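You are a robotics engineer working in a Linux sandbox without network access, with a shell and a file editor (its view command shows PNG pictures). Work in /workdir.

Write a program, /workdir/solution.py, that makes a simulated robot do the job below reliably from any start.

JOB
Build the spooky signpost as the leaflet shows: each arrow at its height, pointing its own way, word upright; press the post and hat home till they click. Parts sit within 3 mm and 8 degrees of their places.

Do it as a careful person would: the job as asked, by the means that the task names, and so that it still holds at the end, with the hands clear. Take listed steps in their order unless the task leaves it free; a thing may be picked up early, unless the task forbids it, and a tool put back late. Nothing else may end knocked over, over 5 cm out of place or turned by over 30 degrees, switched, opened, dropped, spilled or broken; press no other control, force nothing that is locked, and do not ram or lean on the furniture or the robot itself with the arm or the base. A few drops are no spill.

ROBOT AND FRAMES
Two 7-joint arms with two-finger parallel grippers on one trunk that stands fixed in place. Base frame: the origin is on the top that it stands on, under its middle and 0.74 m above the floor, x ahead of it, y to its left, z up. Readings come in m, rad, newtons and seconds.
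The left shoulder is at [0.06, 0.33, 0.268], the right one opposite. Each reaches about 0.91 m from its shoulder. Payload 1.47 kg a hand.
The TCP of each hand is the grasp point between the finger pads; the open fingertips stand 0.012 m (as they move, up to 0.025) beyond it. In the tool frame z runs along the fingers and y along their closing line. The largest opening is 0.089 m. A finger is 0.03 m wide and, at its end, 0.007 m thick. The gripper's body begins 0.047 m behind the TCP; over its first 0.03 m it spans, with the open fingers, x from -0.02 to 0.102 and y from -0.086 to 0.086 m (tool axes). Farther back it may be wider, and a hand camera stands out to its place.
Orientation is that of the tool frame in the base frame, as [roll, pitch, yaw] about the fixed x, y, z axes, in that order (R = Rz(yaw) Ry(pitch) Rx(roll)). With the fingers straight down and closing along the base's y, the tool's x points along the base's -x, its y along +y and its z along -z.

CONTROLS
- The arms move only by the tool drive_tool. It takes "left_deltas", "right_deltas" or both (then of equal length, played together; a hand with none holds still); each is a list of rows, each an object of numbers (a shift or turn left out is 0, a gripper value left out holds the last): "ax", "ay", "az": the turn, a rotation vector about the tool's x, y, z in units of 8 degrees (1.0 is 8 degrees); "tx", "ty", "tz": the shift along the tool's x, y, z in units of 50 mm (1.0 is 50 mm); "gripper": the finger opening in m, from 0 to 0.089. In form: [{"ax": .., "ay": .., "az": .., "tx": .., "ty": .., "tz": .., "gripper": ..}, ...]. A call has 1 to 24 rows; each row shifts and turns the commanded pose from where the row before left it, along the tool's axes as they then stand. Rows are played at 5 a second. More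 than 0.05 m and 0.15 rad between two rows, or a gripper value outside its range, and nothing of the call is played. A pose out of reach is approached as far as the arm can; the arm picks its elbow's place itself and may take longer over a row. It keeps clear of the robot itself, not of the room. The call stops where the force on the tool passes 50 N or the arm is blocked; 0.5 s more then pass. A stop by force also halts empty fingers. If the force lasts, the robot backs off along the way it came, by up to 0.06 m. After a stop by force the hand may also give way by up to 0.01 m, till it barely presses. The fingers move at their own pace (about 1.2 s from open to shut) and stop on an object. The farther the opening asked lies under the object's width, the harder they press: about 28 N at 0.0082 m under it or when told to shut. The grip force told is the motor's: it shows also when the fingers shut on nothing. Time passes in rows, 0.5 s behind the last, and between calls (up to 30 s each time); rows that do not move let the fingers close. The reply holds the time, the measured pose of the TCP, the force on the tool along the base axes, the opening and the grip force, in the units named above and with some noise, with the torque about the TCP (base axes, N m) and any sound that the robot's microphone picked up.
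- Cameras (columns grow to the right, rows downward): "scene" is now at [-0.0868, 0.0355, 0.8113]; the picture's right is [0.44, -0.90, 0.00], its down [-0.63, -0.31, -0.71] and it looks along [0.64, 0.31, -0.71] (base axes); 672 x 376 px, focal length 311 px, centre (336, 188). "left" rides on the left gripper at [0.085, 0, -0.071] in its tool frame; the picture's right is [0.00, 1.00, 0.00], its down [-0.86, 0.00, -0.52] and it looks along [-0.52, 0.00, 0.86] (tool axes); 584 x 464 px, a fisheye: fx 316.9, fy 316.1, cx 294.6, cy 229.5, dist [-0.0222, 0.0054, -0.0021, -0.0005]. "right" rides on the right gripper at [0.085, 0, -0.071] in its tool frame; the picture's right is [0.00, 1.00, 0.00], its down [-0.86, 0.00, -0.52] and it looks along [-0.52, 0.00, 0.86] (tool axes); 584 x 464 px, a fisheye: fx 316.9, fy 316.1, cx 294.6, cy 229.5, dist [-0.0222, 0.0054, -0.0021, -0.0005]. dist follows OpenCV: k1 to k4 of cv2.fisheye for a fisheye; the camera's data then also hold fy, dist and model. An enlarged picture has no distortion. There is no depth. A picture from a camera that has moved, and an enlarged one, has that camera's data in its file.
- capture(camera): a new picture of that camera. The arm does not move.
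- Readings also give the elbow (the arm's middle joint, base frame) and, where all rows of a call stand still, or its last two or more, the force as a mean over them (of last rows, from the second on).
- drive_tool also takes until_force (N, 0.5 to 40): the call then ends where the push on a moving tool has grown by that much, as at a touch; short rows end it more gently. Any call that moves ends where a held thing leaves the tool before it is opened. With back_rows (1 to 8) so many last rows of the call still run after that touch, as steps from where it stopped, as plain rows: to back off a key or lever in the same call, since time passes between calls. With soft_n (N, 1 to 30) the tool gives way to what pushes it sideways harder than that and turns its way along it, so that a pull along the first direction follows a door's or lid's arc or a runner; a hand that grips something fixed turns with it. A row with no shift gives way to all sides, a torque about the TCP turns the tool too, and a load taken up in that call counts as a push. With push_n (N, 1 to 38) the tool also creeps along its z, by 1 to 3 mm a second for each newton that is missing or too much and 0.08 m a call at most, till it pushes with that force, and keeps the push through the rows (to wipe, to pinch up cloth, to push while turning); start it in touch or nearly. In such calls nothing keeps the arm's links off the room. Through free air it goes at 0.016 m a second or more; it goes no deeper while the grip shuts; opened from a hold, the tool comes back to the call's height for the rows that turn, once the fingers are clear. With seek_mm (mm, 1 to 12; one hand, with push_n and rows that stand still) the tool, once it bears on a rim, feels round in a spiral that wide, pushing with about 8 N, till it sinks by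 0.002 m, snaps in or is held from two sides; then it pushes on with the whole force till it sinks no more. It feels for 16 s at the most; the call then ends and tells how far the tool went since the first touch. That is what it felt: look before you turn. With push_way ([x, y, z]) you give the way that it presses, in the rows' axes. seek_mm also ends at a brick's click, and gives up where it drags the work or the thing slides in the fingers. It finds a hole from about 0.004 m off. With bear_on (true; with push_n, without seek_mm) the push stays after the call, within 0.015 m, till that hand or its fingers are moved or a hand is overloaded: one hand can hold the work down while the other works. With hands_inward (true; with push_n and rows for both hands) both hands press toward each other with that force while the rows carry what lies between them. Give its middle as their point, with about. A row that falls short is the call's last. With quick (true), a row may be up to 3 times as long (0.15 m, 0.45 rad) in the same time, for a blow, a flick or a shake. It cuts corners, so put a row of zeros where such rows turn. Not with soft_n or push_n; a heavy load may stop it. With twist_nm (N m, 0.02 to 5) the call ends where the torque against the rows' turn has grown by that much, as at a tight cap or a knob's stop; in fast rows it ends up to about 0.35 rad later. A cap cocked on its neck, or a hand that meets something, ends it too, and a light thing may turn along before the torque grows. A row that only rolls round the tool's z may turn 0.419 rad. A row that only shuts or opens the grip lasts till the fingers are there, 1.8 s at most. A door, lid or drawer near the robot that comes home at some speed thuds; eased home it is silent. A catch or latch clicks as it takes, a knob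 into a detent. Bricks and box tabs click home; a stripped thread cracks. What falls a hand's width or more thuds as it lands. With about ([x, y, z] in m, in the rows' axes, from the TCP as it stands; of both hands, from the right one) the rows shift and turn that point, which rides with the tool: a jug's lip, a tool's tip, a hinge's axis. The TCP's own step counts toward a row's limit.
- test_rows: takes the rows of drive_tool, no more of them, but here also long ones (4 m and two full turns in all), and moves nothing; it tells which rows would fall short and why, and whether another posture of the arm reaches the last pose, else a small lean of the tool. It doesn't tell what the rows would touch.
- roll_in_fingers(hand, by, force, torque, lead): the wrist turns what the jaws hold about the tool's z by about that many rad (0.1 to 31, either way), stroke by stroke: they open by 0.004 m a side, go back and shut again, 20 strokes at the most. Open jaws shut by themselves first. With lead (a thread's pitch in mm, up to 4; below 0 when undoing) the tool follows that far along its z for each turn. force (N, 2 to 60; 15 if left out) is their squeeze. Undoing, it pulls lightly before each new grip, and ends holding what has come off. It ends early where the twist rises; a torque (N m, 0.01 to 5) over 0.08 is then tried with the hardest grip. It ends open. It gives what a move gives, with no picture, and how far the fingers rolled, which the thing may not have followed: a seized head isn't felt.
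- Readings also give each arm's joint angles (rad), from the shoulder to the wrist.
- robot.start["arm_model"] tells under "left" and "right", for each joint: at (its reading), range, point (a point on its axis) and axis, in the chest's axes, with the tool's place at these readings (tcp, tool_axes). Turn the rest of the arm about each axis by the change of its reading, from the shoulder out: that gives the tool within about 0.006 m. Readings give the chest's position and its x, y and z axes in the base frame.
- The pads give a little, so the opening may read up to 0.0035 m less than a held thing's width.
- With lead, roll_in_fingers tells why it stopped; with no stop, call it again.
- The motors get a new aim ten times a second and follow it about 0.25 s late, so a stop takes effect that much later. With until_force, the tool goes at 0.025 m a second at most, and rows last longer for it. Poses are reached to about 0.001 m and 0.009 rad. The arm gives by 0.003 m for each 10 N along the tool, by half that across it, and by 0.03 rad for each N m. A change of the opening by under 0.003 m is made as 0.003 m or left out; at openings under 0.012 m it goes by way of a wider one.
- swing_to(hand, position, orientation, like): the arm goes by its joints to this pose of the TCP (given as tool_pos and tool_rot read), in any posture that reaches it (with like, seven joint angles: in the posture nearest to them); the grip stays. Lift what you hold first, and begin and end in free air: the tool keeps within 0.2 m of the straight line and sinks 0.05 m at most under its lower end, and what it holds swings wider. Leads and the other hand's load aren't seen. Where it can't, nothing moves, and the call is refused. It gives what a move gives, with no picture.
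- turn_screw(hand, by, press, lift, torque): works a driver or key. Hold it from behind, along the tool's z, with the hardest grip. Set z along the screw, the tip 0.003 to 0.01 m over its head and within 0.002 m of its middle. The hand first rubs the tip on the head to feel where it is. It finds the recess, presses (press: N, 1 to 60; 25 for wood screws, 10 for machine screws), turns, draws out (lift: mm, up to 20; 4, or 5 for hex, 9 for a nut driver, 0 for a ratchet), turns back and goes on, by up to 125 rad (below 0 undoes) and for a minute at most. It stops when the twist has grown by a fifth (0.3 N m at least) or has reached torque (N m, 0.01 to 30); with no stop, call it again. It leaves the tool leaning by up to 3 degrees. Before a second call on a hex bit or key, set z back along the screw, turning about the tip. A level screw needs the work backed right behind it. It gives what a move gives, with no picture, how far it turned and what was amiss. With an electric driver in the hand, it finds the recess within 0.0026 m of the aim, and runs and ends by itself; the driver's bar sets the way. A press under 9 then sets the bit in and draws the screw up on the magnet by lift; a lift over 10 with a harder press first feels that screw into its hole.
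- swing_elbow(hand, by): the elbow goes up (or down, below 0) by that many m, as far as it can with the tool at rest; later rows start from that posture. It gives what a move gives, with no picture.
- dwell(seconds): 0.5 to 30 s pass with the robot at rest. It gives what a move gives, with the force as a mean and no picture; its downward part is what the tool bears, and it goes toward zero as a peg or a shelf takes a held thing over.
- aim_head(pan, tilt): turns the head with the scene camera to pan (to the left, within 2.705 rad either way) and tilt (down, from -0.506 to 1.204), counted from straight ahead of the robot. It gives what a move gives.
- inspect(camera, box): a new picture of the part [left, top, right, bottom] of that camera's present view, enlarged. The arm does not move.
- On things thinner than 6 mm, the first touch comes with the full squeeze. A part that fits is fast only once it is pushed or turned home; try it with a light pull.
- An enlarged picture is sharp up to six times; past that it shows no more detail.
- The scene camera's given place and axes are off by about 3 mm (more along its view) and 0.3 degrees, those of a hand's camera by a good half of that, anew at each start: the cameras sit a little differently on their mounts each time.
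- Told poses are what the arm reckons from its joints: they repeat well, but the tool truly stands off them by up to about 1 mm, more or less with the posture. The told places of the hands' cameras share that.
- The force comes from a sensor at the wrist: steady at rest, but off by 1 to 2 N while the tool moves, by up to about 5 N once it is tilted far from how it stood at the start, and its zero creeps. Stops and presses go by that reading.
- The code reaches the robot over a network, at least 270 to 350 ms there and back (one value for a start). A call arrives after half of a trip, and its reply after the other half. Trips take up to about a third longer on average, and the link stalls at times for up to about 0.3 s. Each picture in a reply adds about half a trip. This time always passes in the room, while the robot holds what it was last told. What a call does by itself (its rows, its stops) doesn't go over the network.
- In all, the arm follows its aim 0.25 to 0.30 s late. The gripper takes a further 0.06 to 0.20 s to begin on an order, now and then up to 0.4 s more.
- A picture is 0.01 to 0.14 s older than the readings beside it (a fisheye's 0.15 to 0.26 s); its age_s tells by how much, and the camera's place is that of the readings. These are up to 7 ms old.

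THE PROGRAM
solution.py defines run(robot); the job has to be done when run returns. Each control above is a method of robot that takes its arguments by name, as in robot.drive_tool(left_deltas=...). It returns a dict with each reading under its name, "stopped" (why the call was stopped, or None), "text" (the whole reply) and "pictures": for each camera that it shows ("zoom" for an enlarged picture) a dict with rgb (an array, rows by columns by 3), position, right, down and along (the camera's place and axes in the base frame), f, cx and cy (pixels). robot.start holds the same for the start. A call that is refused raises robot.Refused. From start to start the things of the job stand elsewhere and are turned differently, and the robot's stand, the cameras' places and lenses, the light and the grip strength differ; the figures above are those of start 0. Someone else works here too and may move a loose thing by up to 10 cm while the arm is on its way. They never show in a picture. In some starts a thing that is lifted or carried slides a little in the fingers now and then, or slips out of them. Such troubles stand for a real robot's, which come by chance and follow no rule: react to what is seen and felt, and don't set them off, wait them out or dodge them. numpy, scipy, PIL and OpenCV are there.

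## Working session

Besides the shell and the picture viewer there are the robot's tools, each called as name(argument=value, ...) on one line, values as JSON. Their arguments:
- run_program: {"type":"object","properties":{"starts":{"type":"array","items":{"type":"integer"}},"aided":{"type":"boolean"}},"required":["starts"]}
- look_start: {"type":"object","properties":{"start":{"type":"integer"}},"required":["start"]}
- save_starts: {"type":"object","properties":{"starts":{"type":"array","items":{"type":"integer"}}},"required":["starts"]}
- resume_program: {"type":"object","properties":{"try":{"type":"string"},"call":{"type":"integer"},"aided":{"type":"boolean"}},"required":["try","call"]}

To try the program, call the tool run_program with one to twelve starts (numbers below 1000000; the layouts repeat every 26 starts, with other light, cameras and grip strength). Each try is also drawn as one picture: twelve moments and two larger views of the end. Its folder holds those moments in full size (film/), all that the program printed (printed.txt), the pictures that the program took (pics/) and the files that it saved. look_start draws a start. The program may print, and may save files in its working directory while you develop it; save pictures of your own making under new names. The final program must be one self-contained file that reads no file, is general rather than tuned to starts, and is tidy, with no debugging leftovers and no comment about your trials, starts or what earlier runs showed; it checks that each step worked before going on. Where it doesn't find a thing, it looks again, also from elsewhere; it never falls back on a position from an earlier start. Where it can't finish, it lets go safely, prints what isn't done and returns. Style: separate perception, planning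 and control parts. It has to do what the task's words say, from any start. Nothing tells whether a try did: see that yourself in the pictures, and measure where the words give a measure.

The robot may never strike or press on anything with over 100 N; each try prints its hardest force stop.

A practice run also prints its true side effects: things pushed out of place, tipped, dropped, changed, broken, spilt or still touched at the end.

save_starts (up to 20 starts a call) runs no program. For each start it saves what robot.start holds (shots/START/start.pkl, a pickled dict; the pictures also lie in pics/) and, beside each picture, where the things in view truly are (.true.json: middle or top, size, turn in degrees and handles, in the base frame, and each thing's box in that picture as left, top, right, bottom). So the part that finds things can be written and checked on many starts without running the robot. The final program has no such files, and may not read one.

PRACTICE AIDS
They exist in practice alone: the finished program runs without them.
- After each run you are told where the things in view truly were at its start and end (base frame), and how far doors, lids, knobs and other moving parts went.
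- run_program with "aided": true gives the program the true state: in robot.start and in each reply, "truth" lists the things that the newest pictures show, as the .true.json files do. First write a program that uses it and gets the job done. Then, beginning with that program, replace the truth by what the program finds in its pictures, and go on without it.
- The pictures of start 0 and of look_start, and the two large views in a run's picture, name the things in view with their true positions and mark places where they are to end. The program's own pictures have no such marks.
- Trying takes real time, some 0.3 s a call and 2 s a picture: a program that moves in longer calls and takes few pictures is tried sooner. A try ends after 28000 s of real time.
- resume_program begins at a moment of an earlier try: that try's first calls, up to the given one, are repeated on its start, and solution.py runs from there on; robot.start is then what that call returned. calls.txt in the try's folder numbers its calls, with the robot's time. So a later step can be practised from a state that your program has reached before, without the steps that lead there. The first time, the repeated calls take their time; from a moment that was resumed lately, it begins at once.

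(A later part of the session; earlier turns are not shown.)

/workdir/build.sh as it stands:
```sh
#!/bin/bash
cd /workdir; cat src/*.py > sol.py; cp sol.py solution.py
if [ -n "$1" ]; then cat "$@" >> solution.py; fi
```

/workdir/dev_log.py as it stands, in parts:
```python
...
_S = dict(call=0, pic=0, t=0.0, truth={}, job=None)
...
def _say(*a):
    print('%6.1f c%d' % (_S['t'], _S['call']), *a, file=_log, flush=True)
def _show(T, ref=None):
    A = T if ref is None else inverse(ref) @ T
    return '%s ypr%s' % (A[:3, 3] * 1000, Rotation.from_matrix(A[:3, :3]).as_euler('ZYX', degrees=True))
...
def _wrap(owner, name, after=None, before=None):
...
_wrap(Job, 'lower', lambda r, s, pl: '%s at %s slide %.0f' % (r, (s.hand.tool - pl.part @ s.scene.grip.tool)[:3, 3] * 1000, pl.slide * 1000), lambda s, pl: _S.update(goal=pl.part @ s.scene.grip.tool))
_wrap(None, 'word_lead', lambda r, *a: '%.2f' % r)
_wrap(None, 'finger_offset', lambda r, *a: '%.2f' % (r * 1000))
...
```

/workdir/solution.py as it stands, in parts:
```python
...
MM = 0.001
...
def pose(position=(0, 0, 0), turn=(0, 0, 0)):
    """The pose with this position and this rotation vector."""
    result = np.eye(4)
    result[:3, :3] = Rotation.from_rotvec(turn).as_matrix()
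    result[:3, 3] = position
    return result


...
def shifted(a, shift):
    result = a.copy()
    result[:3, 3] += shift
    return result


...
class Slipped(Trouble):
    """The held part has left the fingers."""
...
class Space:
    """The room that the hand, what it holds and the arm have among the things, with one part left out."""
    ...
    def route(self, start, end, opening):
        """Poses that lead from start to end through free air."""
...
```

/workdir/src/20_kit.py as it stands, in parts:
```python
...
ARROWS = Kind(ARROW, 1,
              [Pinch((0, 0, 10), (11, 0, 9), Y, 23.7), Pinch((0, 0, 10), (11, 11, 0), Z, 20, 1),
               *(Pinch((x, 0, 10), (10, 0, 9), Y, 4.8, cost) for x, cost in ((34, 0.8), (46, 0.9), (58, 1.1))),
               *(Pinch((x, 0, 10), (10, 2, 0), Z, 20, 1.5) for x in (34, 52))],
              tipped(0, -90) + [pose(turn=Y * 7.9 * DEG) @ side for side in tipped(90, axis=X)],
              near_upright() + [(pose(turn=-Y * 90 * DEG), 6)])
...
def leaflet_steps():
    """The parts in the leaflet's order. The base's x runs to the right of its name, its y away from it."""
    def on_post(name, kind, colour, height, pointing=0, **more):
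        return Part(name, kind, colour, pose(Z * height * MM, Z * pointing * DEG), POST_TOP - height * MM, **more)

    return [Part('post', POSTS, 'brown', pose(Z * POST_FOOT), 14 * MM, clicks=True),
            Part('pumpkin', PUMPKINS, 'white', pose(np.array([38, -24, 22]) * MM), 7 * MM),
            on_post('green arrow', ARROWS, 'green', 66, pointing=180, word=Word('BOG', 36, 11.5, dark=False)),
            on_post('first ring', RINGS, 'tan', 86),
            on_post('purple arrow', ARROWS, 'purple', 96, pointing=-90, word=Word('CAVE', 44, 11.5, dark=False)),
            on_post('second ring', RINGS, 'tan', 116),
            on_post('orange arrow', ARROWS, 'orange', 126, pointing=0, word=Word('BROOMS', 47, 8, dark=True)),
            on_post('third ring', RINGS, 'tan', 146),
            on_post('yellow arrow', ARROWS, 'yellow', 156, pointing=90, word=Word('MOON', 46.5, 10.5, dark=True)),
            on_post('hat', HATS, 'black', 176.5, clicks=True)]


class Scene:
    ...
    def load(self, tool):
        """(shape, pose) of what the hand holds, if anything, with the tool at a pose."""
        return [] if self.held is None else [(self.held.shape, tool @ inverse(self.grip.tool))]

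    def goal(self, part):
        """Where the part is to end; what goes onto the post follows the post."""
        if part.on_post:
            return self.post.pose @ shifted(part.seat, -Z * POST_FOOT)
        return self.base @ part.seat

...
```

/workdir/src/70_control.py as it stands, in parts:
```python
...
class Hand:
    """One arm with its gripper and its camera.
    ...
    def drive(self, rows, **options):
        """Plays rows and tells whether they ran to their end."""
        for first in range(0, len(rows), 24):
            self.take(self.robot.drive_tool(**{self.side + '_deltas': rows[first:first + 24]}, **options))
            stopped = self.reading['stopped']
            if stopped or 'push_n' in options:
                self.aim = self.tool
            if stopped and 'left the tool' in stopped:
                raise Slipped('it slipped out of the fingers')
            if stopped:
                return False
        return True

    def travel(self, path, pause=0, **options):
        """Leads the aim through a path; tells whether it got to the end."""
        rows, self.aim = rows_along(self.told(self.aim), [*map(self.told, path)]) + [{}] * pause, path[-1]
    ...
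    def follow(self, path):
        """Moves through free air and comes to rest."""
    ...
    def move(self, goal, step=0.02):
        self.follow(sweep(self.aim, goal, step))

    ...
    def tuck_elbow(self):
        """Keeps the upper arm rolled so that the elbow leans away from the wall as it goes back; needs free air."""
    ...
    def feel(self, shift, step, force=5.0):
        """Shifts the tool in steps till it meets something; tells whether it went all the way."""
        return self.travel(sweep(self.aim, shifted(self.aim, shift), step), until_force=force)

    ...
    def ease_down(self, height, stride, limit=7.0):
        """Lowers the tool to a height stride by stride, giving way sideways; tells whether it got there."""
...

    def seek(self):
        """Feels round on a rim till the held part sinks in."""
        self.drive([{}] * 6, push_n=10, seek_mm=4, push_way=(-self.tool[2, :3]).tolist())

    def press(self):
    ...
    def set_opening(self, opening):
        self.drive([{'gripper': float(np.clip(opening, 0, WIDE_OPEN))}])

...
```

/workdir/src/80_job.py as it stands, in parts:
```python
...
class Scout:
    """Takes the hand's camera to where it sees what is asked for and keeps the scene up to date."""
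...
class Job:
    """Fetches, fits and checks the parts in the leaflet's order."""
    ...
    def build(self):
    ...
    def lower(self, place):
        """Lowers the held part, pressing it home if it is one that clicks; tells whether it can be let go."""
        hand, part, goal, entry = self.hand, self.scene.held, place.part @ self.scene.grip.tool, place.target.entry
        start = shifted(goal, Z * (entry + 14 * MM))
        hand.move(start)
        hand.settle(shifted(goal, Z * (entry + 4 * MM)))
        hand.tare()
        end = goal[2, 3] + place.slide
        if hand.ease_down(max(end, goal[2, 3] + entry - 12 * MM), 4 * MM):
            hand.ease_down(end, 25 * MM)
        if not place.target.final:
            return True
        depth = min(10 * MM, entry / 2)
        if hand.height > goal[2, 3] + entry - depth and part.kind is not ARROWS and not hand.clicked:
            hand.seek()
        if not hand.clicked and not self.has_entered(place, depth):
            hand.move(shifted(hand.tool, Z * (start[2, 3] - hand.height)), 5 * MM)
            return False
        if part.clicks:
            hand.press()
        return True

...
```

```bash
cd /workdir && for s in 53 54 56 57 58 59; do echo "#### $s"; grep -E "=====|seek_mm|first touch|raised|lower |STOP|HEARD|word_lead|finger_offset|look_at_seat|end;" runs/020_start$s/log.txt | sed -E 's/\(([0-9.]+)s\)//; s/the force on the tool changed.*/F/; s/ypr//; s/ERR.*//; s/\{.until_force.: /{/' | cut -c1-120 | awk '/=====/{printf "\n%s %s:", $4,$5; next}{ $1="";$2=""; printf " |%s", $0}' | sed -E 's/drive [0-9]+ //g; s/pos \[[^]]*\] //g; s/ +/ /g' ; echo; done | cut -c1-420
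```

```text
#### 53
 | finger_offset -0.65
post : | {4.0} F [ 0. -0.3 1. ] w 12.0 STOP F | {} F [-2.9 0.2 17.2] w 12.0 HEARD snap | lower True at [ 2.2 1.1 -1.6] slide 0 | locate in look_at_seat 0.83 [501. 344.5 14.3] [44.1 -0.6 0.1] | look_at_seat [1.1 0. 0.3] [ 0.3 -0.6 0.1]
pumpkin : | lower True at [-0.2 -0.1 0.5] slide 0 | locate in look_at_seat 0.94 [544.1 353.4 28.1] [44.2 -0.6 0.4] | look_at_seat [-0.1 0.7 0.1] [ 0.4 -0.6 0.4]
green arrow: | word_lead 0.21 | {7.0} F [ 0. 0. -0.2] w 24.0 STOP F | lower True at [-0.5 -1.2 55.5] slide 55 | locate in look_at_seat 0.86 [501.3 344.7 72.1] [-135.7 1.9 -0.2] | look_at_seat [-0. 0.2 -0.2] [ 0.1 1.4 -0.2]
first ring: | lower True at [-0.6 -1.2 0.9] slide 0 | locate in look_at_seat 0.96 [501.7 344.3 93.1] [44.1 -1.8 -0.3] | look_at_seat [0.1 0.1 0.8] [ 0. -1.2 -0.4]
purple arrow: | word_lead 0.38 | lower True at [-0.7 -0.8 26. ] slide 25 | locate in look_at_seat 0.82 [501.5 344.5 102.7] [-45.8 1.7 1.4] | look_at_seat [-0.1 0.5 0.4] [0.1 1.7 0.8]
second ring: | lower True at [-0.4 -1.2 5. ] slide 5 | locate in look_at_seat 0.96 [501.4 344.1 122.7] [44.3 0.3 1.2] | look_at_seat [-0.1 0.3 0.4] [0. 0.8 1.1]
orange arrow: | word_lead 0.27 | lower True at [0.2 0.3 0.4] slide 0 | locate in look_at_seat 0.89 [501.1 343.7 133.1] [44.6 2.5 2.8] | look_at_seat [-0. 0.2 0.8] [0.4 3. 2.7]
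third ring: | lower True at [-0.7 -0.7 5.7] slide 5 | locate in look_at_seat 0.92 [501.2 343.4 152.3] [44.3 2.4 -0.6] | look_at_seat [0. 0. 0.] [-0. 2.9 -0.7]
yellow arrow: | word_lead 0.21 | lower True at [-0.2 -0.1 0.1] slide 0 | locate in look_at_seat 0.86 [500.4 342.9 162.3] [134. 2.1 -0.8] | look_at_seat [-0.4 0.1 0. ] [-0.2 2.1 -0.2]
hat : | {3.3} F [ 0.1 -0.8 4. ] w 25.7 HEARD snap | lower True at [ 0.7 -0.1 0.3] slide 0 | locate in look_at_seat 0.87 [499.8 343.3 183.5] [44.4 -0. 0. ] | look_at_seat [ 0.1 -0.2 0.7] [-0. 0.5 -0. ]
pumpkin : | locate in look_at_seat 0.94 [543.7 353. 28.2] [44.1 -0.5 0.3] | look_at_seat [-0.1 0.5 0.2] [ 0.2 -0.5 0.3] | end; cpu 57, wall v 0.511
#### 54
 | finger_offset -0.65
post : | {} F [-2.1 0.4 15.6] w 12.0 HEARD snap | lower True at [ 1.2 1. -7.4] slide 0 | locate in look_at_seat 0.79 [565.3 408.7 14.1] [48.5 -0.5 0.1] | look_at_seat [ 0.8 -0.3 0.1] [-0.8 -0.5 0.1]
pumpkin : | lower True at [-0. -0.4 0.4] slide 0 | locate in look_at_seat 0.95 [607.8 421.6 27.9] [49.4 -0.7 0.2] | look_at_seat [ 0.1 0.1 -0.1] [ 0.1 -0.7 0.2]
green arrow: | word_lead 0.23 | lower True at [-0.6 -1. 50. ] slide 50 | locate in look_at_seat 0.91 [565.2 408.9 72.1] [-129.3 1.3 -0.2] | look_at_seat [-0.1 -0.5 0. ] [ 2.2 0.8 -0.2]
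first ring: | lower True at [-0.7 -2. 34.6] slide 35 | locate in look_at_seat 0.97 [564.6 409.2 91.6] [48.5 -1.6 -0. ] | look_at_seat [ 0.1 1. -0.4] [ 0. -1.1 -0.1]
purple arrow: | word_lead 0.43 | lower True at [-0.1 -1.5 30.2] slide 30 | locate in look_at_seat 0.89 [564.7 407.9 102.7] [-40.4 2.3 1.6] | look_at_seat [-0.6 -0.5 0.7] [1.1 2.2 1.1]
second ring: | lower True at [-0.3 -2.9 3.4] slide 5 | locate in look_at_seat 0.97 [565.1 407.5 121.9] [48.4 0. 2.1] | look_at_seat [-0.1 0.1 -0.2] [0. 0.5 2. ]
orange arrow: | word_lead 0.31 | lower True at [ 0.2 -0.2 0.3] slide 0 | locate in look_at_seat 0.82 [564.7 407.4 132.6] [48.5 1. 1.9] | look_at_seat [-0.2 0.7 0.6] [-0.1 1.5 1.8]
third ring: | lower True at [-0.5 -0.8 5. ] slide 5 | locate in look_at_seat 0.95 [564.7 406.5 152.3] [48.4 1.9 0. ] | look_at_seat [-0. -0.2 0.2] [-0. 2.4 -0.1]
yellow arrow: | word_lead 0.32 | {6.6} F [-2.1 -0.2 -0.1] w 24.0 STOP F | lower True at [ 0.3 0.2 -0.2] slide 0 | locate in look_at_seat 0.91 [565.7 406.4 162.1] [139.8 2.4 1.4] | look_at_seat [-0.4 -0.5 0. ] [1.3 2.5 1.9]
hat : | {4.4} F [ 0.3 0.5 -2.4] w 26.0 STOP F | lower True at [0.1 0.4 1.3] slide 0 | locate in look_at_seat 0.90 [564.5 406.4 183.2] [48.5 -0.1 0.1] | look_at_seat [0.1 0.2 0.7] [0. 0.4 0. ]
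pumpkin : | locate in look_at_seat 0.95 [607.5 420.5 27.9] [49.4 -0.7 0.2] | look_at_seat [ 0. 0.2 -0.1] [ 0.1 -0.7 0.2] | end; cpu 54, wall v 0.495
#### 56
 | finger_offset 0.45
post : | {2.0} F [0.2 0. 0.4] w 12.2 STOP F | {'push_n': 10, 'seek_mm': 4, 'push_way': [0.01, 0.0, 1.0]} F [ 0.3 0.2 -0. | ["left joints allow a turn about the tool's z of: [1.92, -4.014]", 'the left tool went since the first t | lower False at [-2.6 2.8 30.5] slide 0 | {} F [-2.2 0. 19.7] w 12.2 HEARD snap | lower True at [ 0.8 -0.3 -34.6] slide 0 | locate in look_at_seat 0.92 [527.2 433.4 14.1] [42.9 0. 0.2] | look
pumpkin : | lower True at [0.2 0. 0.7] slide 0 | locate in look_at_seat 0.94 [571.1 440.6 28.8] [42.5 0.3 -0.4] | look_at_seat [ 0.1 -0. 0.8] [-0.4 0.3 -0.4]
green arrow: | word_lead 0.24 | lower True at [-0.9 0.2 0.1] slide 0 | locate in look_at_seat 0.95 [526. 432.9 72.3] [-137.2 0.2 0.5] | look_at_seat [ 0.2 -0.1 0.2] [0. 0.2 0.7]
first ring: | lower True at [-1. 0.4 35.4] slide 35 | locate in look_at_seat 0.99 [526.5 432.7 93.1] [42.7 -2. -0.1] | look_at_seat [ 0.1 -0.1 1. ] [ 0. -2. -0.3]
purple arrow: | word_lead 0.43 | lower True at [ 0.4 -0.6 24.9] slide 25 | locate in look_at_seat 0.92 [526.8 432.7 102.2] [-47.3 1.8 0.6] | look_at_seat [-0.2 0. 0.1] [-0.1 1.5 0.6]
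second ring: | lower True at [ 0.3 0.4 10.7] slide 10 | locate in look_at_seat 0.97 [526.9 433.1 122.7] [42.7 -0.1 1.9] | look_at_seat [0.3 0.3 0.7] [-0. -0.1 1.7]
orange arrow: | word_lead 0.32 | lower True at [-0.5 0.7 0.5] slide 0 | locate in look_at_seat 0.96 [526.1 432.7 132.5] [42.8 2. -0.1] | look_at_seat [-0.5 -0. 0.4] [-0. 2. -0.3]
third ring: | lower True at [-0.6 0.7 5.7] slide 5 | locate in look_at_seat 0.95 [526.1 433.2 151.9] [42.9 1.6 -0.1] | look_at_seat [-0.1 0.2 -0.1] [-0. 1.6 -0.3]
yellow arrow: | word_lead 0.28 | lower True at [0. 0.9 0.7] slide 0 | locate in look_at_seat 0.91 [526.7 433. 162.3] [132.9 2. -0.1] | look_at_seat [-0.2 0.2 0.2] [ 0.2 2.2 -0.1]
hat : | {3.5} F [ 0. -0.1 5.6] w 24.7 HEARD snap | lower True at [ 1.3 -1.2 0.9] slide 0 | locate in look_at_seat 0.89 [526.7 433. 183.4] [42.8 0. 0.1] | look_at_seat [0.2 0.1 0.9] [-0. 0. -0.1]
pumpkin : | locate in look_at_seat 0.97 [570.1 441.9 28.7] [42.6 0. 0.5] | look_at_seat [-0.2 0.1 0.7] [-0.1 0. 0.5] | end; cpu 58, wall v 0.447
#### 57
 | finger_offset -0.80
post : | {} F [-3.6 1.4 16.5] w 12.0 HEARD snap | lower True at [ 1.9 -0.2 -35.4] slide 0 | locate in look_at_seat 0.93 [537.8 420.5 13.9] [43.8 -0.1 -0.3] | look_at_seat [-0. -0.1 -0.1] [-0.5 -0.1 -0.3]
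pumpkin : | grasp raised Trouble('the fingers did not get hold of it') | {6.0} F [-0.3 -0.2 0.5] w 26.8 STOP F | {6.9} F [-0.3 -0.1 0.3] w 26.8 STOP F | {6.6} F [-0.1 -0.2 0.1] w 26.8 STOP F | {'push_n': 10, 'seek_mm': 4, 'push_way': [0.16, 0.0, 0.99]} F [-2.3 -8.6 | ["left joints allow a turn about the tool's z of: [3.491, -3.84]", 'the left tool went since the first | lower False at [-9.5 11.2 16.6] slide 0 | lower
green arrow: | word_lead 0.23 | lower True at [ 1.1 -0.6 19.1] slide 20 | locate in look_at_seat 0.94 [528.9 427.6 71.6] [-133.3 0.4 0.2] | look_at_seat [-0. 0.7 -0.3] [-1.4 0.3 -0.1]
first ring: | lower True at [-0.3 -1.3 35.5] slide 35 | locate in look_at_seat 0.97 [528.5 427.8 92.5] [48.1 -2.1 -0.2] | look_at_seat [0.1 0.3 0.6] [-0. -2.1 0. ]
purple arrow: | word_lead 0.41 | {6.7} F [-0.8 0.6 0.1] w 23.9 STOP F | lower True at [ 0.6 0.5 30.5] slide 30 | locate in look_at_seat 0.91 [528.6 426.6 101.4] [-40.6 1.5 -0.9] | look_at_seat [ 0.4 -0.6 -0.4] [ 1.3 1.8 -1. ]
second ring: | lower True at [0.6 0.2 9.9] slide 10 | locate in look_at_seat 0.97 [529.3 427.5 122.3] [48.1 0.7 2.1] | look_at_seat [ 0.5 -0.7 0.4] [0. 0.8 2.4]
orange arrow: | word_lead 0.30 | lower True at [ 0.6 -0.1 4.5] slide 5 | locate in look_at_seat 0.94 [529.1 426.9 132. ] [48.6 2.1 0.5] | look_at_seat [-0.1 -0.6 0.1] [0.5 2.1 0.8]
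third ring: | lower True at [ 1.3 -0.4 0.4] slide 0 | locate in look_at_seat 0.94 [529.6 426.9 151.7] [48.3 2.3 0.1] | look_at_seat [ 0.4 -1.1 -0.2] [0.1 2.4 0.3]
yellow arrow: | word_lead 0.27 | {6.5} F [-0.5 0.9 -0.3] w 23.9 STOP F | {7.0} F [-0.5 0.4 -0.1] w 23.9 STOP F | lower False at [ 1. 0.8 44.6] slide 0 | lower True at [ 0.1 0.9 -0.4] slide 0 | locate in look_at_seat 0.93 [530. 426.8 161.8] [138.5 1.9 1. ] | look_at_seat [-1. -0.3 -0.1] [0.3 1.7 1.1]
hat : | {} F [-0.8 0.4 -1.3] w 25.5 HEARD snap | lower True at [-0.2 -0.1 0.4] slide 0 | locate in look_at_seat 0.91 [530.1 426.6 183.2] [48.1 0.5 -0.1] | look_at_seat [ 0.3 -1.2 0.8] [-0. 0.5 0.1]
pumpkin : | locate in look_at_seat 0.97 [572.3 440.1 28.5] [48.6 0.6 -0.1] | look_at_seat [-0.2 0.3 0.5] [ 0. 0.6 -0.1] | end; cpu 74, wall v 0.458
#### 58
 | finger_offset 1.30
post : | {2.1} F [-0.1 0.1 0.1] w 12.1 STOP F | {2.0} F [-0.3 -0.5 -0.7] w 12.1 STOP F | {'push_n': 10, 'seek_mm': 4, 'push_way': [-0.01, -0.01, 1.0]} F [-0.9 -1.3 | ["left joints allow a turn about the tool's z of: [2.094, -4.014]", 'the left tool went since the first | {} F [-1.8 -2.1 11.4] w 12.1 HEARD snap | lower True at [-1. -0.7 -6.9] slide 0 | locate in look_at_seat 0.90 [547.4 437.3 13.8] [44.9 -0.2 -0.1] | 
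pumpkin : | {2.0} F [ 0.2 -0.3 0.5] w 27.2 STOP F | lower True at [ 0.1 -0.2 0.9] slide 0 | locate in look_at_seat 0.96 [591.8 447.2 28.4] [45.5 -1. 0. ] | look_at_seat [0.1 0.1 0.4] [ 0.1 -1. 0. ]
green arrow: | word_lead 0.21 | lower True at [-0.7 0. 14.1] slide 15 | locate in look_at_seat 0.95 [547.1 437.8 71.9] [-134.5 1.8 -1.1] | look_at_seat [-0.2 -0.6 0.1] [ 0.6 1.6 -1.2]
first ring: | lower True at [ 0.4 0.2 39.7] slide 40 | locate in look_at_seat 0.97 [547.8 437.2 92.3] [44.9 -2.5 -0.2] | look_at_seat [-0.1 -0. 0.4] [ 0. -2.3 -0.1]
purple arrow: | word_lead 0.41 | lower True at [-0.2 0.5 0.3] slide 0 | locate in look_at_seat 0.89 [547.9 437.5 102.8] [-45. 0.7 0.7] | look_at_seat [-0.5 0.5 1. ] [0.2 0.7 0.5]
second ring: | lower True at [0.3 0.5 5. ] slide 5 | locate in look_at_seat 0.98 [548.1 437.1 123. ] [44.8 -0.1 1.7] | look_at_seat [0.2 0.2 1.1] [-0. 0.1 1.8]
orange arrow: | word_lead 0.31 | lower True at [-0.1 0.6 5.1] slide 5 | locate in look_at_seat 0.94 [547.1 436.6 132.6] [45.2 2.1 0.7] | look_at_seat [ 0.1 -0.2 0.8] [0.3 2.3 0.7]
third ring: | lower True at [-1. 1.2 5.2] slide 5 | locate in look_at_seat 0.94 [547.5 436.7 151.9] [44.9 2.4 -0.1] | look_at_seat [ 0.3 -0.1 0. ] [ 0. 2.6 -0.1]
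yellow arrow: | word_lead 0.32 | lower True at [0.2 0.8 0.2] slide 0 | locate in look_at_seat 0.89 [548. 437.2 162.2] [135.1 1.8 -0.4] | look_at_seat [-0. -0. 0.4] [ 0.5 1.7 -0.2]
hat : | {3.6} F [ 0.1 0.2 -0.9] w 25.6 STOP F | lower True at [ 0.4 -0.2 0.7] slide 0 | locate in look_at_seat 0.92 [548. 437.3 183.7] [44.7 -0.1 -0.5] | look_at_seat [0.8 0.1 1.4] [-0. 0.1 -0.4]
pumpkin : | locate in look_at_seat 0.95 [591.5 446.7 28.3] [44.8 0.2 -0.3] | look_at_seat [-0.1 0.2 0.3] [-0.4 0.2 -0.3] | end; cpu 52, wall v 0.472
#### 59
 | finger_offset -0.40
post : | {} F [-2.3 -0.4 18.2] w 12.0 HEARD snap | lower True at [ 0.1 -0.8 -36.3] slide 0 | locate in look_at_seat 0.94 [527.5 441.8 13.9] [42.1 -0.4 0.3] | look_at_seat [ 0.4 0.1 -0.1] [ 0.6 -0.4 0.3]
pumpkin : | lower True at [-0.3 -0. 1. ] slide 0 | locate in look_at_seat 0.96 [572.1 448.8 28.8] [42.6 -0.6 0.8] | look_at_seat [-0.2 0.3 0.8] [ 0.9 -0.6 0.8]
green arrow: | word_lead 0.23 | lower True at [-1. -0.6 15.2] slide 15 | locate in look_at_seat 0.91 [528.3 440.6 73.4] [-138.5 2.2 -1.5] | look_at_seat [-0.1 0.4 1.4] [-0.9 1.9 -1.2]
first ring: | lower True at [-0.5 -1.2 39.9] slide 40 | locate in look_at_seat 0.96 [526.8 440.3 92.3] [42.2 -2.5 -0.2] | look_at_seat [-0.7 -0.3 0.4] [-0. -2.1 -0.4]
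purple arrow: | word_lead 0.45 | lower True at [-0.1 -1.5 24.4] slide 25 | locate in look_at_seat 0.91 [526.5 441.5 102.5] [-47.6 1.6 1.2] | look_at_seat [-0.4 0.3 0.5] [0.2 1.4 0.8]
second ring: | lower True at [-0.3 -0.1 10.8] slide 10 | locate in look_at_seat 0.96 [527.8 440.7 123.5] [42.2 -0.6 2.2] | look_at_seat [-0.2 0. 1.5] [-0. -0.3 2. ]
orange arrow: | word_lead 0.31 | lower True at [-0.1 -0.2 5.7] slide 5 | locate in look_at_seat 0.91 [527.2 441.5 132.3] [41.2 1.6 1.9] | look_at_seat [-0.2 0.9 0.3] [-1.3 2. 1.6]
third ring: | lower True at [-0.7 0.6 6.1] slide 5 | locate in look_at_seat 0.92 [527.4 441.3 153.1] [42.5 1. 0.3] | look_at_seat [-0.2 0.5 1.2] [0. 1.3 0.1]
yellow arrow: | word_lead 0.27 | lower True at [-1.1 0.3 0.4] slide 0 | locate in look_at_seat 0.88 [527.5 440.2 163.2] [132.1 1.5 -0.6] | look_at_seat [-0.2 0.5 1.3] [-0.4 1.7 -0.3]
hat : | {3.3} F [ 0. -0.1 0.5] w 25.5 STOP F | lower True at [0.5 0. 1. ] slide 0 | locate in look_at_seat 0.90 [527.7 441.2 184.2] [42.6 -0.7 0.3] | look_at_seat [0.1 0.1 1.7] [-0. -0.3 -0. ]
pumpkin : | locate in look_at_seat 0.91 [572. 450. 29.1] [42.5 -0.6 0.1] | look_at_seat [-0.1 0.1 1.1] [ 0.3 -0.6 0.1] | end; cpu 50, wall v 0.436
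```

```bash
cd /workdir && cp -r src bak/src_ctx4 && python - <<'E'
import re
def sub(f,a,b):
    s=open(f).read(); assert s.count(a)==1,(f,a,s.count(a)); open(f,'w').write(s.replace(a,b))
sub('src/70_control.py','''    def seek(self):
        """Feels round on a rim till the held part sinks in."""
        self.drive([{}] * 6, push_n=10, seek_mm=4, push_way=(-self.tool[2, :3]).tolist())
''','''    def peck(self):
        """Lifts the held part off a rim and sets it down a little aside, round and round; tells whether it sank in."""
        rim = self.tool
        for count in range(1, 15):
            aside = pose(turn=Z * 2.4 * count)[:3, 0] * 0.55 * MM * math.sqrt(count)
            self.move(shifted(rim, aside + Z * 2.5 * MM))
            self.feel(-Z * 6.5 * MM, 1.2 * MM, 4)
            if self.height < rim[2, 3] - 2.5 * MM:
                return True
        return False
''')
sub('src/70_control.py',"""            if stopped or 'push_n' in options:
                self.aim = self.tool
            if stopped and 'left the tool' in stopped:
                raise Slipped('it slipped out of the fingers')
            if stopped:
                return False
""","""            if stopped:
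                self.aim = self.tool
                if 'left the tool' in stopped:
                    raise Slipped('it slipped out of the fingers')
                return False
""")
sub('src/80_job.py','''        end = goal[2, 3] + place.slide
        if hand.ease_down(max(end, goal[2, 3] + entry - 12 * MM), 4 * MM):
            hand.ease_down(end, 25 * MM)
        if not place.target.final:
            return True
        depth = min(10 * MM, entry / 2)
        if hand.height > goal[2, 3] + entry - depth and part.kind is not ARROWS and not hand.clicked:
            hand.seek()
''','''        mouth, end, depth = goal[2, 3] + entry, goal[2, 3] + place.slide, min(10 * MM, entry / 2)
        free = hand.ease_down(max(end, mouth - 12 * MM), 4 * MM)
        if not free and place.target.final and hand.height > mouth - depth:
            free = hand.peck() and hand.ease_down(max(end, mouth - 12 * MM), 4 * MM)
        if free:
            hand.ease_down(end, 25 * MM)
        if not place.target.final:
            return True
''')
sub('src/20_kit.py',"176.5, clicks","177, clicks")
sub('dev_log.py',"_wrap(None, 'word_lead'","_wrap(Hand, 'peck', lambda r, h: '%s at %s' % (r, (h.tool - _S['goal'])[:3, 3] * 1000))\n_wrap(None, 'word_lead'")
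E
cat > dev_drop.py <<'E'

# ---- fault injection: every part is dropped once on its way; post and pumpkin are aimed a little off
_rng = np.random.default_rng(SEED)
_F = dict(armed=False, dropped=set(), left=None)
_go = Scout.go
def _go2(s, tool):
    sc = s.scene
    if sc.held is not None and sc.held.name not in _F['dropped'] and sc.held.name in DROP:
        _F['dropped'].add(sc.held.name)
        path = Space(sc).route(s.hand.tool, tool, s.hand.opening)
        k = max(1, int(len(path) * _rng.uniform(*SHARE)))
        for first in range(0, k, 12):
            s.hand.tuck_elbow(); s.hand.follow(path[first:min(k, first + 12)])
        w = sc.grip.width
        _say('INJECT drop', sc.held.name, 'at', _show(sc.load(s.hand.tool)[0][1], sc.board))
        try: s.hand.set_opening(w + 8 * MM)
        except Slipped: pass
        s.hand.set_opening(w - 9 * MM)
        raise Slipped('it slipped out of the fingers (injected)')
    return _go(s, tool)
Scout.go = _go2
_aim = Job.aim_at_seat
def _aim2(s, place):
    r = _aim(s, place)
    if r and s.scene.held.name in OFF and ('off', s.scene.held.name) not in _F['dropped']:
        _F['dropped'].add(('off', s.scene.held.name))
        d = pose(turn=Z * _rng.uniform(0, 7))[:3, 0] * OFF[s.scene.held.name] * MM
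        _say('INJECT offset', d * 1000); place.part = shifted(place.part, d)
    return r
Job.aim_at_seat = _aim2
_run = run
def run(robot):
    global _rng
    _rng = np.random.default_rng(SEED + int(abs(robot.start['left_tool_pos'][0] + 3 * robot.start['right_tool_pos'][1]) * 1e5))
    _run(robot)
E
cat > cfg.py <<'E'

SEED = 1; SHARE = (0.1, 1.0)
DROP = {'post','pumpkin','green arrow','first ring','purple arrow','second ring','orange arrow','third ring','yellow arrow','hat'}
OFF = {'post': 1.2, 'pumpkin': 1.6}
E
./build.sh dev_log.py cfg.py dev_drop.py && python -c "
import ast;ast.parse(open('solution.py').read())"
```

```text
(no output)
```

run_program(starts=[60,61,62,63,64,65], aided=true)

```text
start 60: the program ran to its end; ended at 277 s after 130 calls; force stops 0; side effects: none; picture: runs/021_start60/film.png
truly, at the start (base frame, m): signpost base middle [0.522, 0.411, 0.021], turned 49.0 degrees; ghost pumpkin middle [0.573, 0.24, 0.019], turned -43.0 degrees; arrow sign middle [0.371, 0.268, 0.016], turned 110.0 degrees; spacer ring middle [0.626, 0.405, 0.011], turned -132.0 degrees; arrow sign middle [0.709, 0.432, 0.016], turned 63.0 degrees; spacer ring middle [0.652, 0.341, 0.011], turned 112.0 degrees; arrow sign middle [0.434, 0.199, 0.016], turned -66.0 degrees; spacer ring middle [0.47, 0.486, 0.011], turned 73.0 degrees; arrow sign middle [0.623, 0.521, 0.016], turned 49.0 degrees; square post middle [0.387, 0.37, 0.095], turned 49.0 degrees; witch hat middle [0.57, 0.142, 0.03], turned 116.0 degrees; spooky signpost leaflet middle [0.357, 0.555, 0.139], turned 49.0 degrees; spooky signpost kit board middle [0.477, 0.451, 0.011], turned 49.0 degrees
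truly, at the end (base frame, m): signpost base middle [0.522, 0.411, 0.021], turned 49.0 degrees; ghost pumpkin middle [0.573, 0.24, 0.019], turned -43.0 degrees; arrow sign middle [0.371, 0.268, 0.016], turned 110.0 degrees; spacer ring middle [0.626, 0.405, 0.011], turned -132.0 degrees; arrow sign middle [0.709, 0.432, 0.016], turned 63.0 degrees; spacer ring middle [0.652, 0.341, 0.011], turned 112.0 degrees; arrow sign middle [0.434, 0.199, 0.016], turned -66.0 degrees; spacer ring middle [0.47, 0.486, 0.011], turned 73.0 degrees; arrow sign middle [0.623, 0.521, 0.016], turned 49.0 degrees; square post middle [0.387, 0.37, 0.095], turned 49.0 degrees; witch hat middle [0.57, 0.142, 0.03], turned 116.0 degrees; spooky signpost leaflet middle [0.357, 0.555, 0.139], turned 49.0 degrees; spooky signpost kit board middle [0.477, 0.451, 0.011], turned 49.0 degrees
Giving up on the kit: the base is not to be seen.
Not done: post, pumpkin, green arrow, first ring, purple arrow, second ring, orange arrow, third ring, yellow arrow, hat.

start 61: the program ran to its end; ended at 1145 s after 413 calls; force stops 0; side effects: none; picture: runs/021_start61/film.png
truly, at the start (base frame, m): signpost base middle [0.564, 0.409, 0.021], turned 45.0 degrees; ghost pumpkin middle [0.628, 0.249, 0.019], turned 38.0 degrees; arrow sign middle [0.461, 0.291, 0.016], turned 45.0 degrees; spacer ring middle [0.552, 0.123, 0.011], turned -35.0 degrees; arrow sign middle [0.723, 0.461, 0.016], turned 45.0 degrees; spacer ring middle [0.532, 0.493, 0.011], turned -18.0 degrees; arrow sign middle [0.45, 0.173, 0.012], turned -54.0 degrees; spacer ring middle [0.373, 0.322, 0.011], turned -5.0 degrees; arrow sign middle [0.65, 0.507, 0.016], turned -109.0 degrees; square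 post middle [0.426, 0.377, 0.095], turned 45.0 degrees; witch hat middle [0.635, 0.337, 0.032], turned -21.0 degrees; spooky signpost leaflet middle [0.41, 0.563, 0.139], turned 45.0 degrees; spooky signpost kit board middle [0.522, 0.451, 0.011], turned 45.0 degrees
truly, at the end (base frame, m): signpost base middle [0.565, 0.409, 0.021], turned 45.0 degrees; ghost pumpkin middle [0.455, 0.18, 0.012], turned 2.0 degrees; arrow sign middle [0.461, 0.291, 0.016], turned 45.0 degrees; spacer ring middle [0.552, 0.123, 0.011], turned -35.0 degrees; arrow sign middle [0.723, 0.461, 0.016], turned 45.0 degrees; spacer ring middle [0.533, 0.493, 0.011], turned -18.0 degrees; arrow sign middle [0.442, 0.167, 0.011], turned -66.0 degrees; spacer ring middle [0.373, 0.322, 0.011], turned -5.0 degrees; arrow sign middle [0.65, 0.507, 0.016], turned -109.0 degrees; square post middle [0.565, 0.409, 0.103], turned -45.0 degrees; witch hat middle [0.638, 0.34, 0.032], turned -22.0 degrees; spooky signpost kit board middle [0.522, 0.451, 0.011], turned 45.0 degrees; spooky signpost leaflet middle [0.41, 0.563, 0.139], turned 45.0 degrees
The post: it slipped out of the fingers (injected).
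The post: it is no longer where it was.
The post: it is not seen well enough.
The post: the fingers did not get hold of it.
The pumpkin: it slipped out of the fingers (injected).
The pumpkin: there is no way to grip it.
The pumpkin: there is no way to grip it.
The pumpkin: there is no way to grip it.
The pumpkin: there is no way to grip it.
The pumpkin: there is no way to grip it.
The pumpkin: there is no way to grip it.
The pumpkin: there is no way to grip it.
The pumpkin: there is no way to grip it.
The pumpkin: there is no way to grip it.
The pumpkin: there is no way to grip it.
The pumpkin: there is no way to grip it.
Giving up on the pumpkin: too many attempts have failed.
Not done: pumpkin, green arrow, first ring, purple arrow, second ring, orange arrow, third ring, yellow arrow, hat.

start 62: the program ran to its end; ended at 518 s after 265 calls; force stops 0; side effects: none; picture: runs/021_start62/film.png
truly, at the start (base frame, m): signpost base middle [0.564, 0.409, 0.021], turned 45.0 degrees; ghost pumpkin middle [0.641, 0.583, 0.019], turned -127.0 degrees; arrow sign middle [0.421, 0.244, 0.016], turned -44.0 degrees; spacer ring middle [0.741, 0.292, 0.009], turned -169.0 degrees; arrow sign middle [0.723, 0.461, 0.016], turned 45.0 degrees; spacer ring middle [0.607, 0.323, 0.011], turned 77.0 degrees; arrow sign middle [0.525, 0.156, 0.016], turned -138.0 degrees; spacer ring middle [0.587, 0.242, 0.011], turned 165.0 degrees; arrow sign middle [0.71, 0.53, 0.016], turned 67.0 degrees; square post middle [0.426, 0.377, 0.095], turned 45.0 degrees; witch hat middle [0.589, 0.131, 0.03], turned 78.0 degrees; spooky signpost leaflet middle [0.41, 0.563, 0.139], turned 45.0 degrees; spooky signpost kit board middle [0.522, 0.451, 0.011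], turned 45.0 degrees
truly, at the end (base frame, m): signpost base middle [0.564, 0.409, 0.021], turned 45.0 degrees; ghost pumpkin middle [0.78, 0.589, 0.014], turned 166.0 degrees; arrow sign middle [0.421, 0.244, 0.016], turned -44.0 degrees; spacer ring middle [0.741, 0.292, 0.009], turned -169.0 degrees; arrow sign middle [0.723, 0.461, 0.016], turned 45.0 degrees; spacer ring middle [0.607, 0.323, 0.011], turned 77.0 degrees; arrow sign middle [0.525, 0.156, 0.016], turned -138.0 degrees; spacer ring middle [0.587, 0.242, 0.011], turned 165.0 degrees; arrow sign middle [0.714, 0.531, 0.016], turned 73.0 degrees; square post middle [0.564, 0.409, 0.103], turned 45.0 degrees; witch hat middle [0.589, 0.131, 0.03], turned 78.0 degrees; folded orange t-shirt middle [0.841, 0.695, 0.031], turned 47.0 degrees; folded orange t-shirt middle [0.83, 0.698, 0.01], turned 44.0 degrees; spooky signpost leaflet middle [0.41, 0.563, 0.139], turned 45.0 degrees; spooky signpost kit board middle [0.522, 0.451, 0.011], turned 45.0 degrees; orange t-shirt middle [0.624, 0.879, 0.028], its own corners (two of the hem, then the upper outer ends) [[0.656, 0.822, 0.002], [0.698, 0.904, 0.002], [0.695, 0.944, 0.001], [0.597, 0.79, 0.001]], the middle of its top edge [0.569, 0.965, 0.002], 20% lying open
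The post: it slipped out of the fingers (injected).
The pumpkin: it slipped out of the fingers (injected).
The pumpkin: something is in the way of the fingers.
The pumpkin: something is in the way of the fingers.
The pumpkin: something is in the way of the fingers.
The pumpkin: something is in the way of the fingers.
The pumpkin: something is in the way of the fingers.
The pumpkin: something is in the way of the fingers.
The pumpkin: there is no way to put it down.
The pumpkin: there is no way to put it down.
The pumpkin: there is no way to put it down.
The pumpkin: there is no way to put it down.
The pumpkin: there is no way to put it down.
Giving up on the pumpkin: too many attempts have failed.
Not done: pumpkin, green arrow, first ring, purple arrow, second ring, orange arrow, third ring, yellow arrow, hat.

start 63: the program ran to its end; ended at 252 s after 101 calls; force stops 0; side effects: none; picture: runs/021_start63/film.png
truly, at the start (base frame, m): signpost base middle [0.516, 0.385, 0.021], turned 47.0 degrees; ghost pumpkin middle [0.503, 0.502, 0.019], turned 154.0 degrees; arrow sign middle [0.419, 0.263, 0.016], turned -130.0 degrees; spacer ring middle [0.405, 0.401, 0.011], turned -64.0 degrees; arrow sign middle [0.743, 0.43, 0.016], turned -85.0 degrees; spacer ring middle [0.302, 0.266, 0.01], turned 141.0 degrees; arrow sign middle [0.467, 0.217, 0.016], turned 47.0 degrees; spacer ring middle [0.61, 0.55, 0.011], turned 91.0 degrees; arrow sign middle [0.622, 0.49, 0.016], turned 47.0 degrees; square post middle [0.379, 0.35, 0.095], turned 47.0 degrees; witch hat middle [0.506, 0.116, 0.032], turned 140.0 degrees; spooky signpost leaflet middle [0.357, 0.536, 0.139], turned 47.0 degrees; spooky signpost kit board middle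 [0.472, 0.426, 0.011], turned 47.0 degrees
truly, at the end (base frame, m): signpost base middle [0.516, 0.385, 0.021], turned 47.0 degrees; ghost pumpkin middle [0.503, 0.502, 0.019], turned 154.0 degrees; arrow sign middle [0.419, 0.263, 0.016], turned -130.0 degrees; spacer ring middle [0.405, 0.4, 0.011], turned -65.0 degrees; arrow sign middle [0.743, 0.43, 0.016], turned -85.0 degrees; spacer ring middle [0.302, 0.266, 0.01], turned 141.0 degrees; arrow sign middle [0.467, 0.217, 0.016], turned 47.0 degrees; spacer ring middle [0.61, 0.55, 0.011], turned 91.0 degrees; arrow sign middle [0.622, 0.49, 0.016], turned 47.0 degrees; square post middle [0.349, 0.373, 0.016], turned 44.0 degrees; witch hat middle [0.506, 0.116, 0.032], turned 140.0 degrees; spooky signpost leaflet middle [0.357, 0.536, 0.139], turned 47.0 degrees; spooky signpost kit board middle [0.472, 0.426, 0.011], turned 47.0 degrees
The post: it slipped out of the fingers (injected).
The post: there is no way to grip it.
The post: there is no way to grip it.
The post: there is no way to grip it.
The post: there is no way to grip it.
The post: there is no way to grip it.
The post: there is no way to grip it.
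The post: there is no way to grip it.
The post: there is no way to grip it.
The post: there is no way to grip it.
The post: there is no way to grip it.
The post: there is no way to grip it.
Giving up on the post: too many attempts have failed.
Not done: post, pumpkin, green arrow, first ring, purple arrow, second ring, orange arrow, third ring, yellow arrow, hat.

start 64: the program ran to its end; ended at 402 s after 211 calls; force stops 0; side effects: none; picture: runs/021_start64/film.png
truly, at the start (base frame, m): signpost base middle [0.518, 0.39, 0.021], turned 43.0 degrees; ghost pumpkin middle [0.517, 0.5, 0.019], turned 85.0 degrees; arrow sign middle [0.359, 0.29, 0.016], turned 160.0 degrees; spacer ring middle [0.626, 0.225, 0.011], turned 26.0 degrees; arrow sign middle [0.729, 0.362, 0.016], turned 15.0 degrees; spacer ring middle [0.605, 0.512, 0.011], turned 121.0 degrees; arrow sign middle [0.488, 0.128, 0.016], turned -39.0 degrees; spacer ring middle [0.592, 0.18, 0.009], turned -169.0 degrees; arrow sign middle [0.684, 0.463, 0.016], turned -171.0 degrees; square post middle [0.379, 0.362, 0.095], turned 43.0 degrees; witch hat middle [0.655, 0.294, 0.032], turned -29.0 degrees; spooky signpost leaflet middle [0.367, 0.549, 0.139], turned 43.0 degrees; spooky signpost kit board middle [0.476, 0.433, 0.011], turned 43.0 degrees
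truly, at the end (base frame, m): signpost base middle [0.518, 0.39, 0.021], turned 43.0 degrees; ghost pumpkin middle [0.504, 0.466, 0.017], turned -100.0 degrees; arrow sign middle [0.36, 0.29, 0.016], turned 160.0 degrees; spacer ring middle [0.626, 0.226, 0.011], turned 26.0 degrees; arrow sign middle [0.729, 0.362, 0.016], turned 15.0 degrees; spacer ring middle [0.604, 0.513, 0.011], turned 120.0 degrees; arrow sign middle [0.489, 0.128, 0.016], turned -39.0 degrees; spacer ring middle [0.592, 0.18, 0.009], turned -169.0 degrees; arrow sign middle [0.684, 0.463, 0.016], turned -171.0 degrees; square post middle [0.518, 0.39, 0.103], turned 44.0 degrees; witch hat middle [0.655, 0.294, 0.032], turned -29.0 degrees; spooky signpost leaflet middle [0.367, 0.549, 0.139], turned 43.0 degrees; spooky signpost kit board middle [0.477, 0.433, 0.011], turned 43.0 degrees; folded orange t-shirt middle [0.797, 0.649, 0.031], turned 46.0 degrees; folded orange t-shirt middle [0.787, 0.653, 0.01], turned 44.0 degrees
The post: it slipped out of the fingers (injected).
The post: the hand was stopped (stopped in row 11 (left hand): the arm was blocked (forearm on something outside); the commanded pose is now the measured one).
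The pumpkin: it slipped out of the fingers (injected).
The pumpkin: there is no way to grip it.
The pumpkin: there is no way to grip it.
The pumpkin: there is no way to grip it.
The pumpkin: there is no way to grip it.
The pumpkin: there is no way to grip it.
The pumpkin: there is no way to grip it.
The pumpkin: there is no way to grip it.
The pumpkin: there is no way to grip it.
The pumpkin: there is no way to grip it.
The pumpkin: there is no way to grip it.
The pumpkin: there is no way to grip it.
Giving up on the pumpkin: too many attempts have failed.
Not done: pumpkin, green arrow, first ring, purple arrow, second ring, orange arrow, third ring, yellow arrow, hat.

start 65: the program ran to its end; ended at 1061 s after 483 calls; force stops 0; side effects: sign kit pumpkin on the floor; picture: runs/021_start65/film.png
truly, at the start (base frame, m): signpost base middle [0.542, 0.404, 0.021], turned 46.0 degrees; ghost pumpkin middle [0.623, 0.368, 0.019], turned 22.0 degrees; arrow sign middle [0.441, 0.284, 0.016], turned 46.0 degrees; spacer ring middle [0.685, 0.337, 0.011], turned -100.0 degrees; arrow sign middle [0.722, 0.489, 0.016], turned 94.0 degrees; spacer ring middle [0.341, 0.311, 0.011], turned 145.0 degrees; arrow sign middle [0.492, 0.236, 0.016], turned 46.0 degrees; spacer ring middle [0.526, 0.128, 0.011], turned 162.0 degrees; arrow sign middle [0.648, 0.508, 0.016], turned 46.0 degrees; square post middle [0.404, 0.369, 0.095], turned 46.0 degrees; witch hat middle [0.585, 0.293, 0.032], turned -105.0 degrees; spooky signpost leaflet middle [0.384, 0.555, 0.139], turned 46.0 degrees; spooky signpost kit board middle [0.498, 0.446, 0.011], turned 46.0 degrees
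truly, at the end (base frame, m): signpost base middle [0.541, 0.405, 0.021], turned 46.0 degrees; arrow sign middle [0.44, 0.285, 0.016], turned 46.0 degrees; spacer ring middle [0.684, 0.337, 0.011], turned -100.0 degrees; arrow sign middle [0.721, 0.489, 0.016], turned 94.0 degrees; spacer ring middle [0.33, 0.317, 0.011], turned 115.0 degrees; arrow sign middle [0.49, 0.237, 0.016], turned 46.0 degrees; spacer ring middle [0.525, 0.128, 0.011], turned 162.0 degrees; arrow sign middle [0.647, 0.509, 0.016], turned 46.0 degrees; square post middle [0.541, 0.405, 0.103], turned -134.0 degrees; witch hat middle [0.584, 0.294, 0.032], turned -105.0 degrees
The post: it slipped out of the fingers (injected).
The pumpkin: it slipped out of the fingers (injected).
The pumpkin: it is no longer where it was.
The pumpkin: the hand was stopped (stopped in row 13 (left hand): the arm was blocked (forearm on something outside); the commanded pose is now the measured one).
The pumpkin: it is no longer where it was.
The pumpkin: it is no longer where it was.
The pumpkin: it is no longer where it was.
The pumpkin: it is no longer where it was.
The pumpkin: it is no longer where it was.
The pumpkin: there is no room to look.
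The pumpkin: there is no room to look.
The pumpkin: there is no room to look.
The pumpkin: there is no room to look.
Giving up on the pumpkin: too many attempts have failed.
Not done: pumpkin, green arrow, first ring, purple arrow, second ring, orange arrow, third ring, yellow arrow, hat.
```

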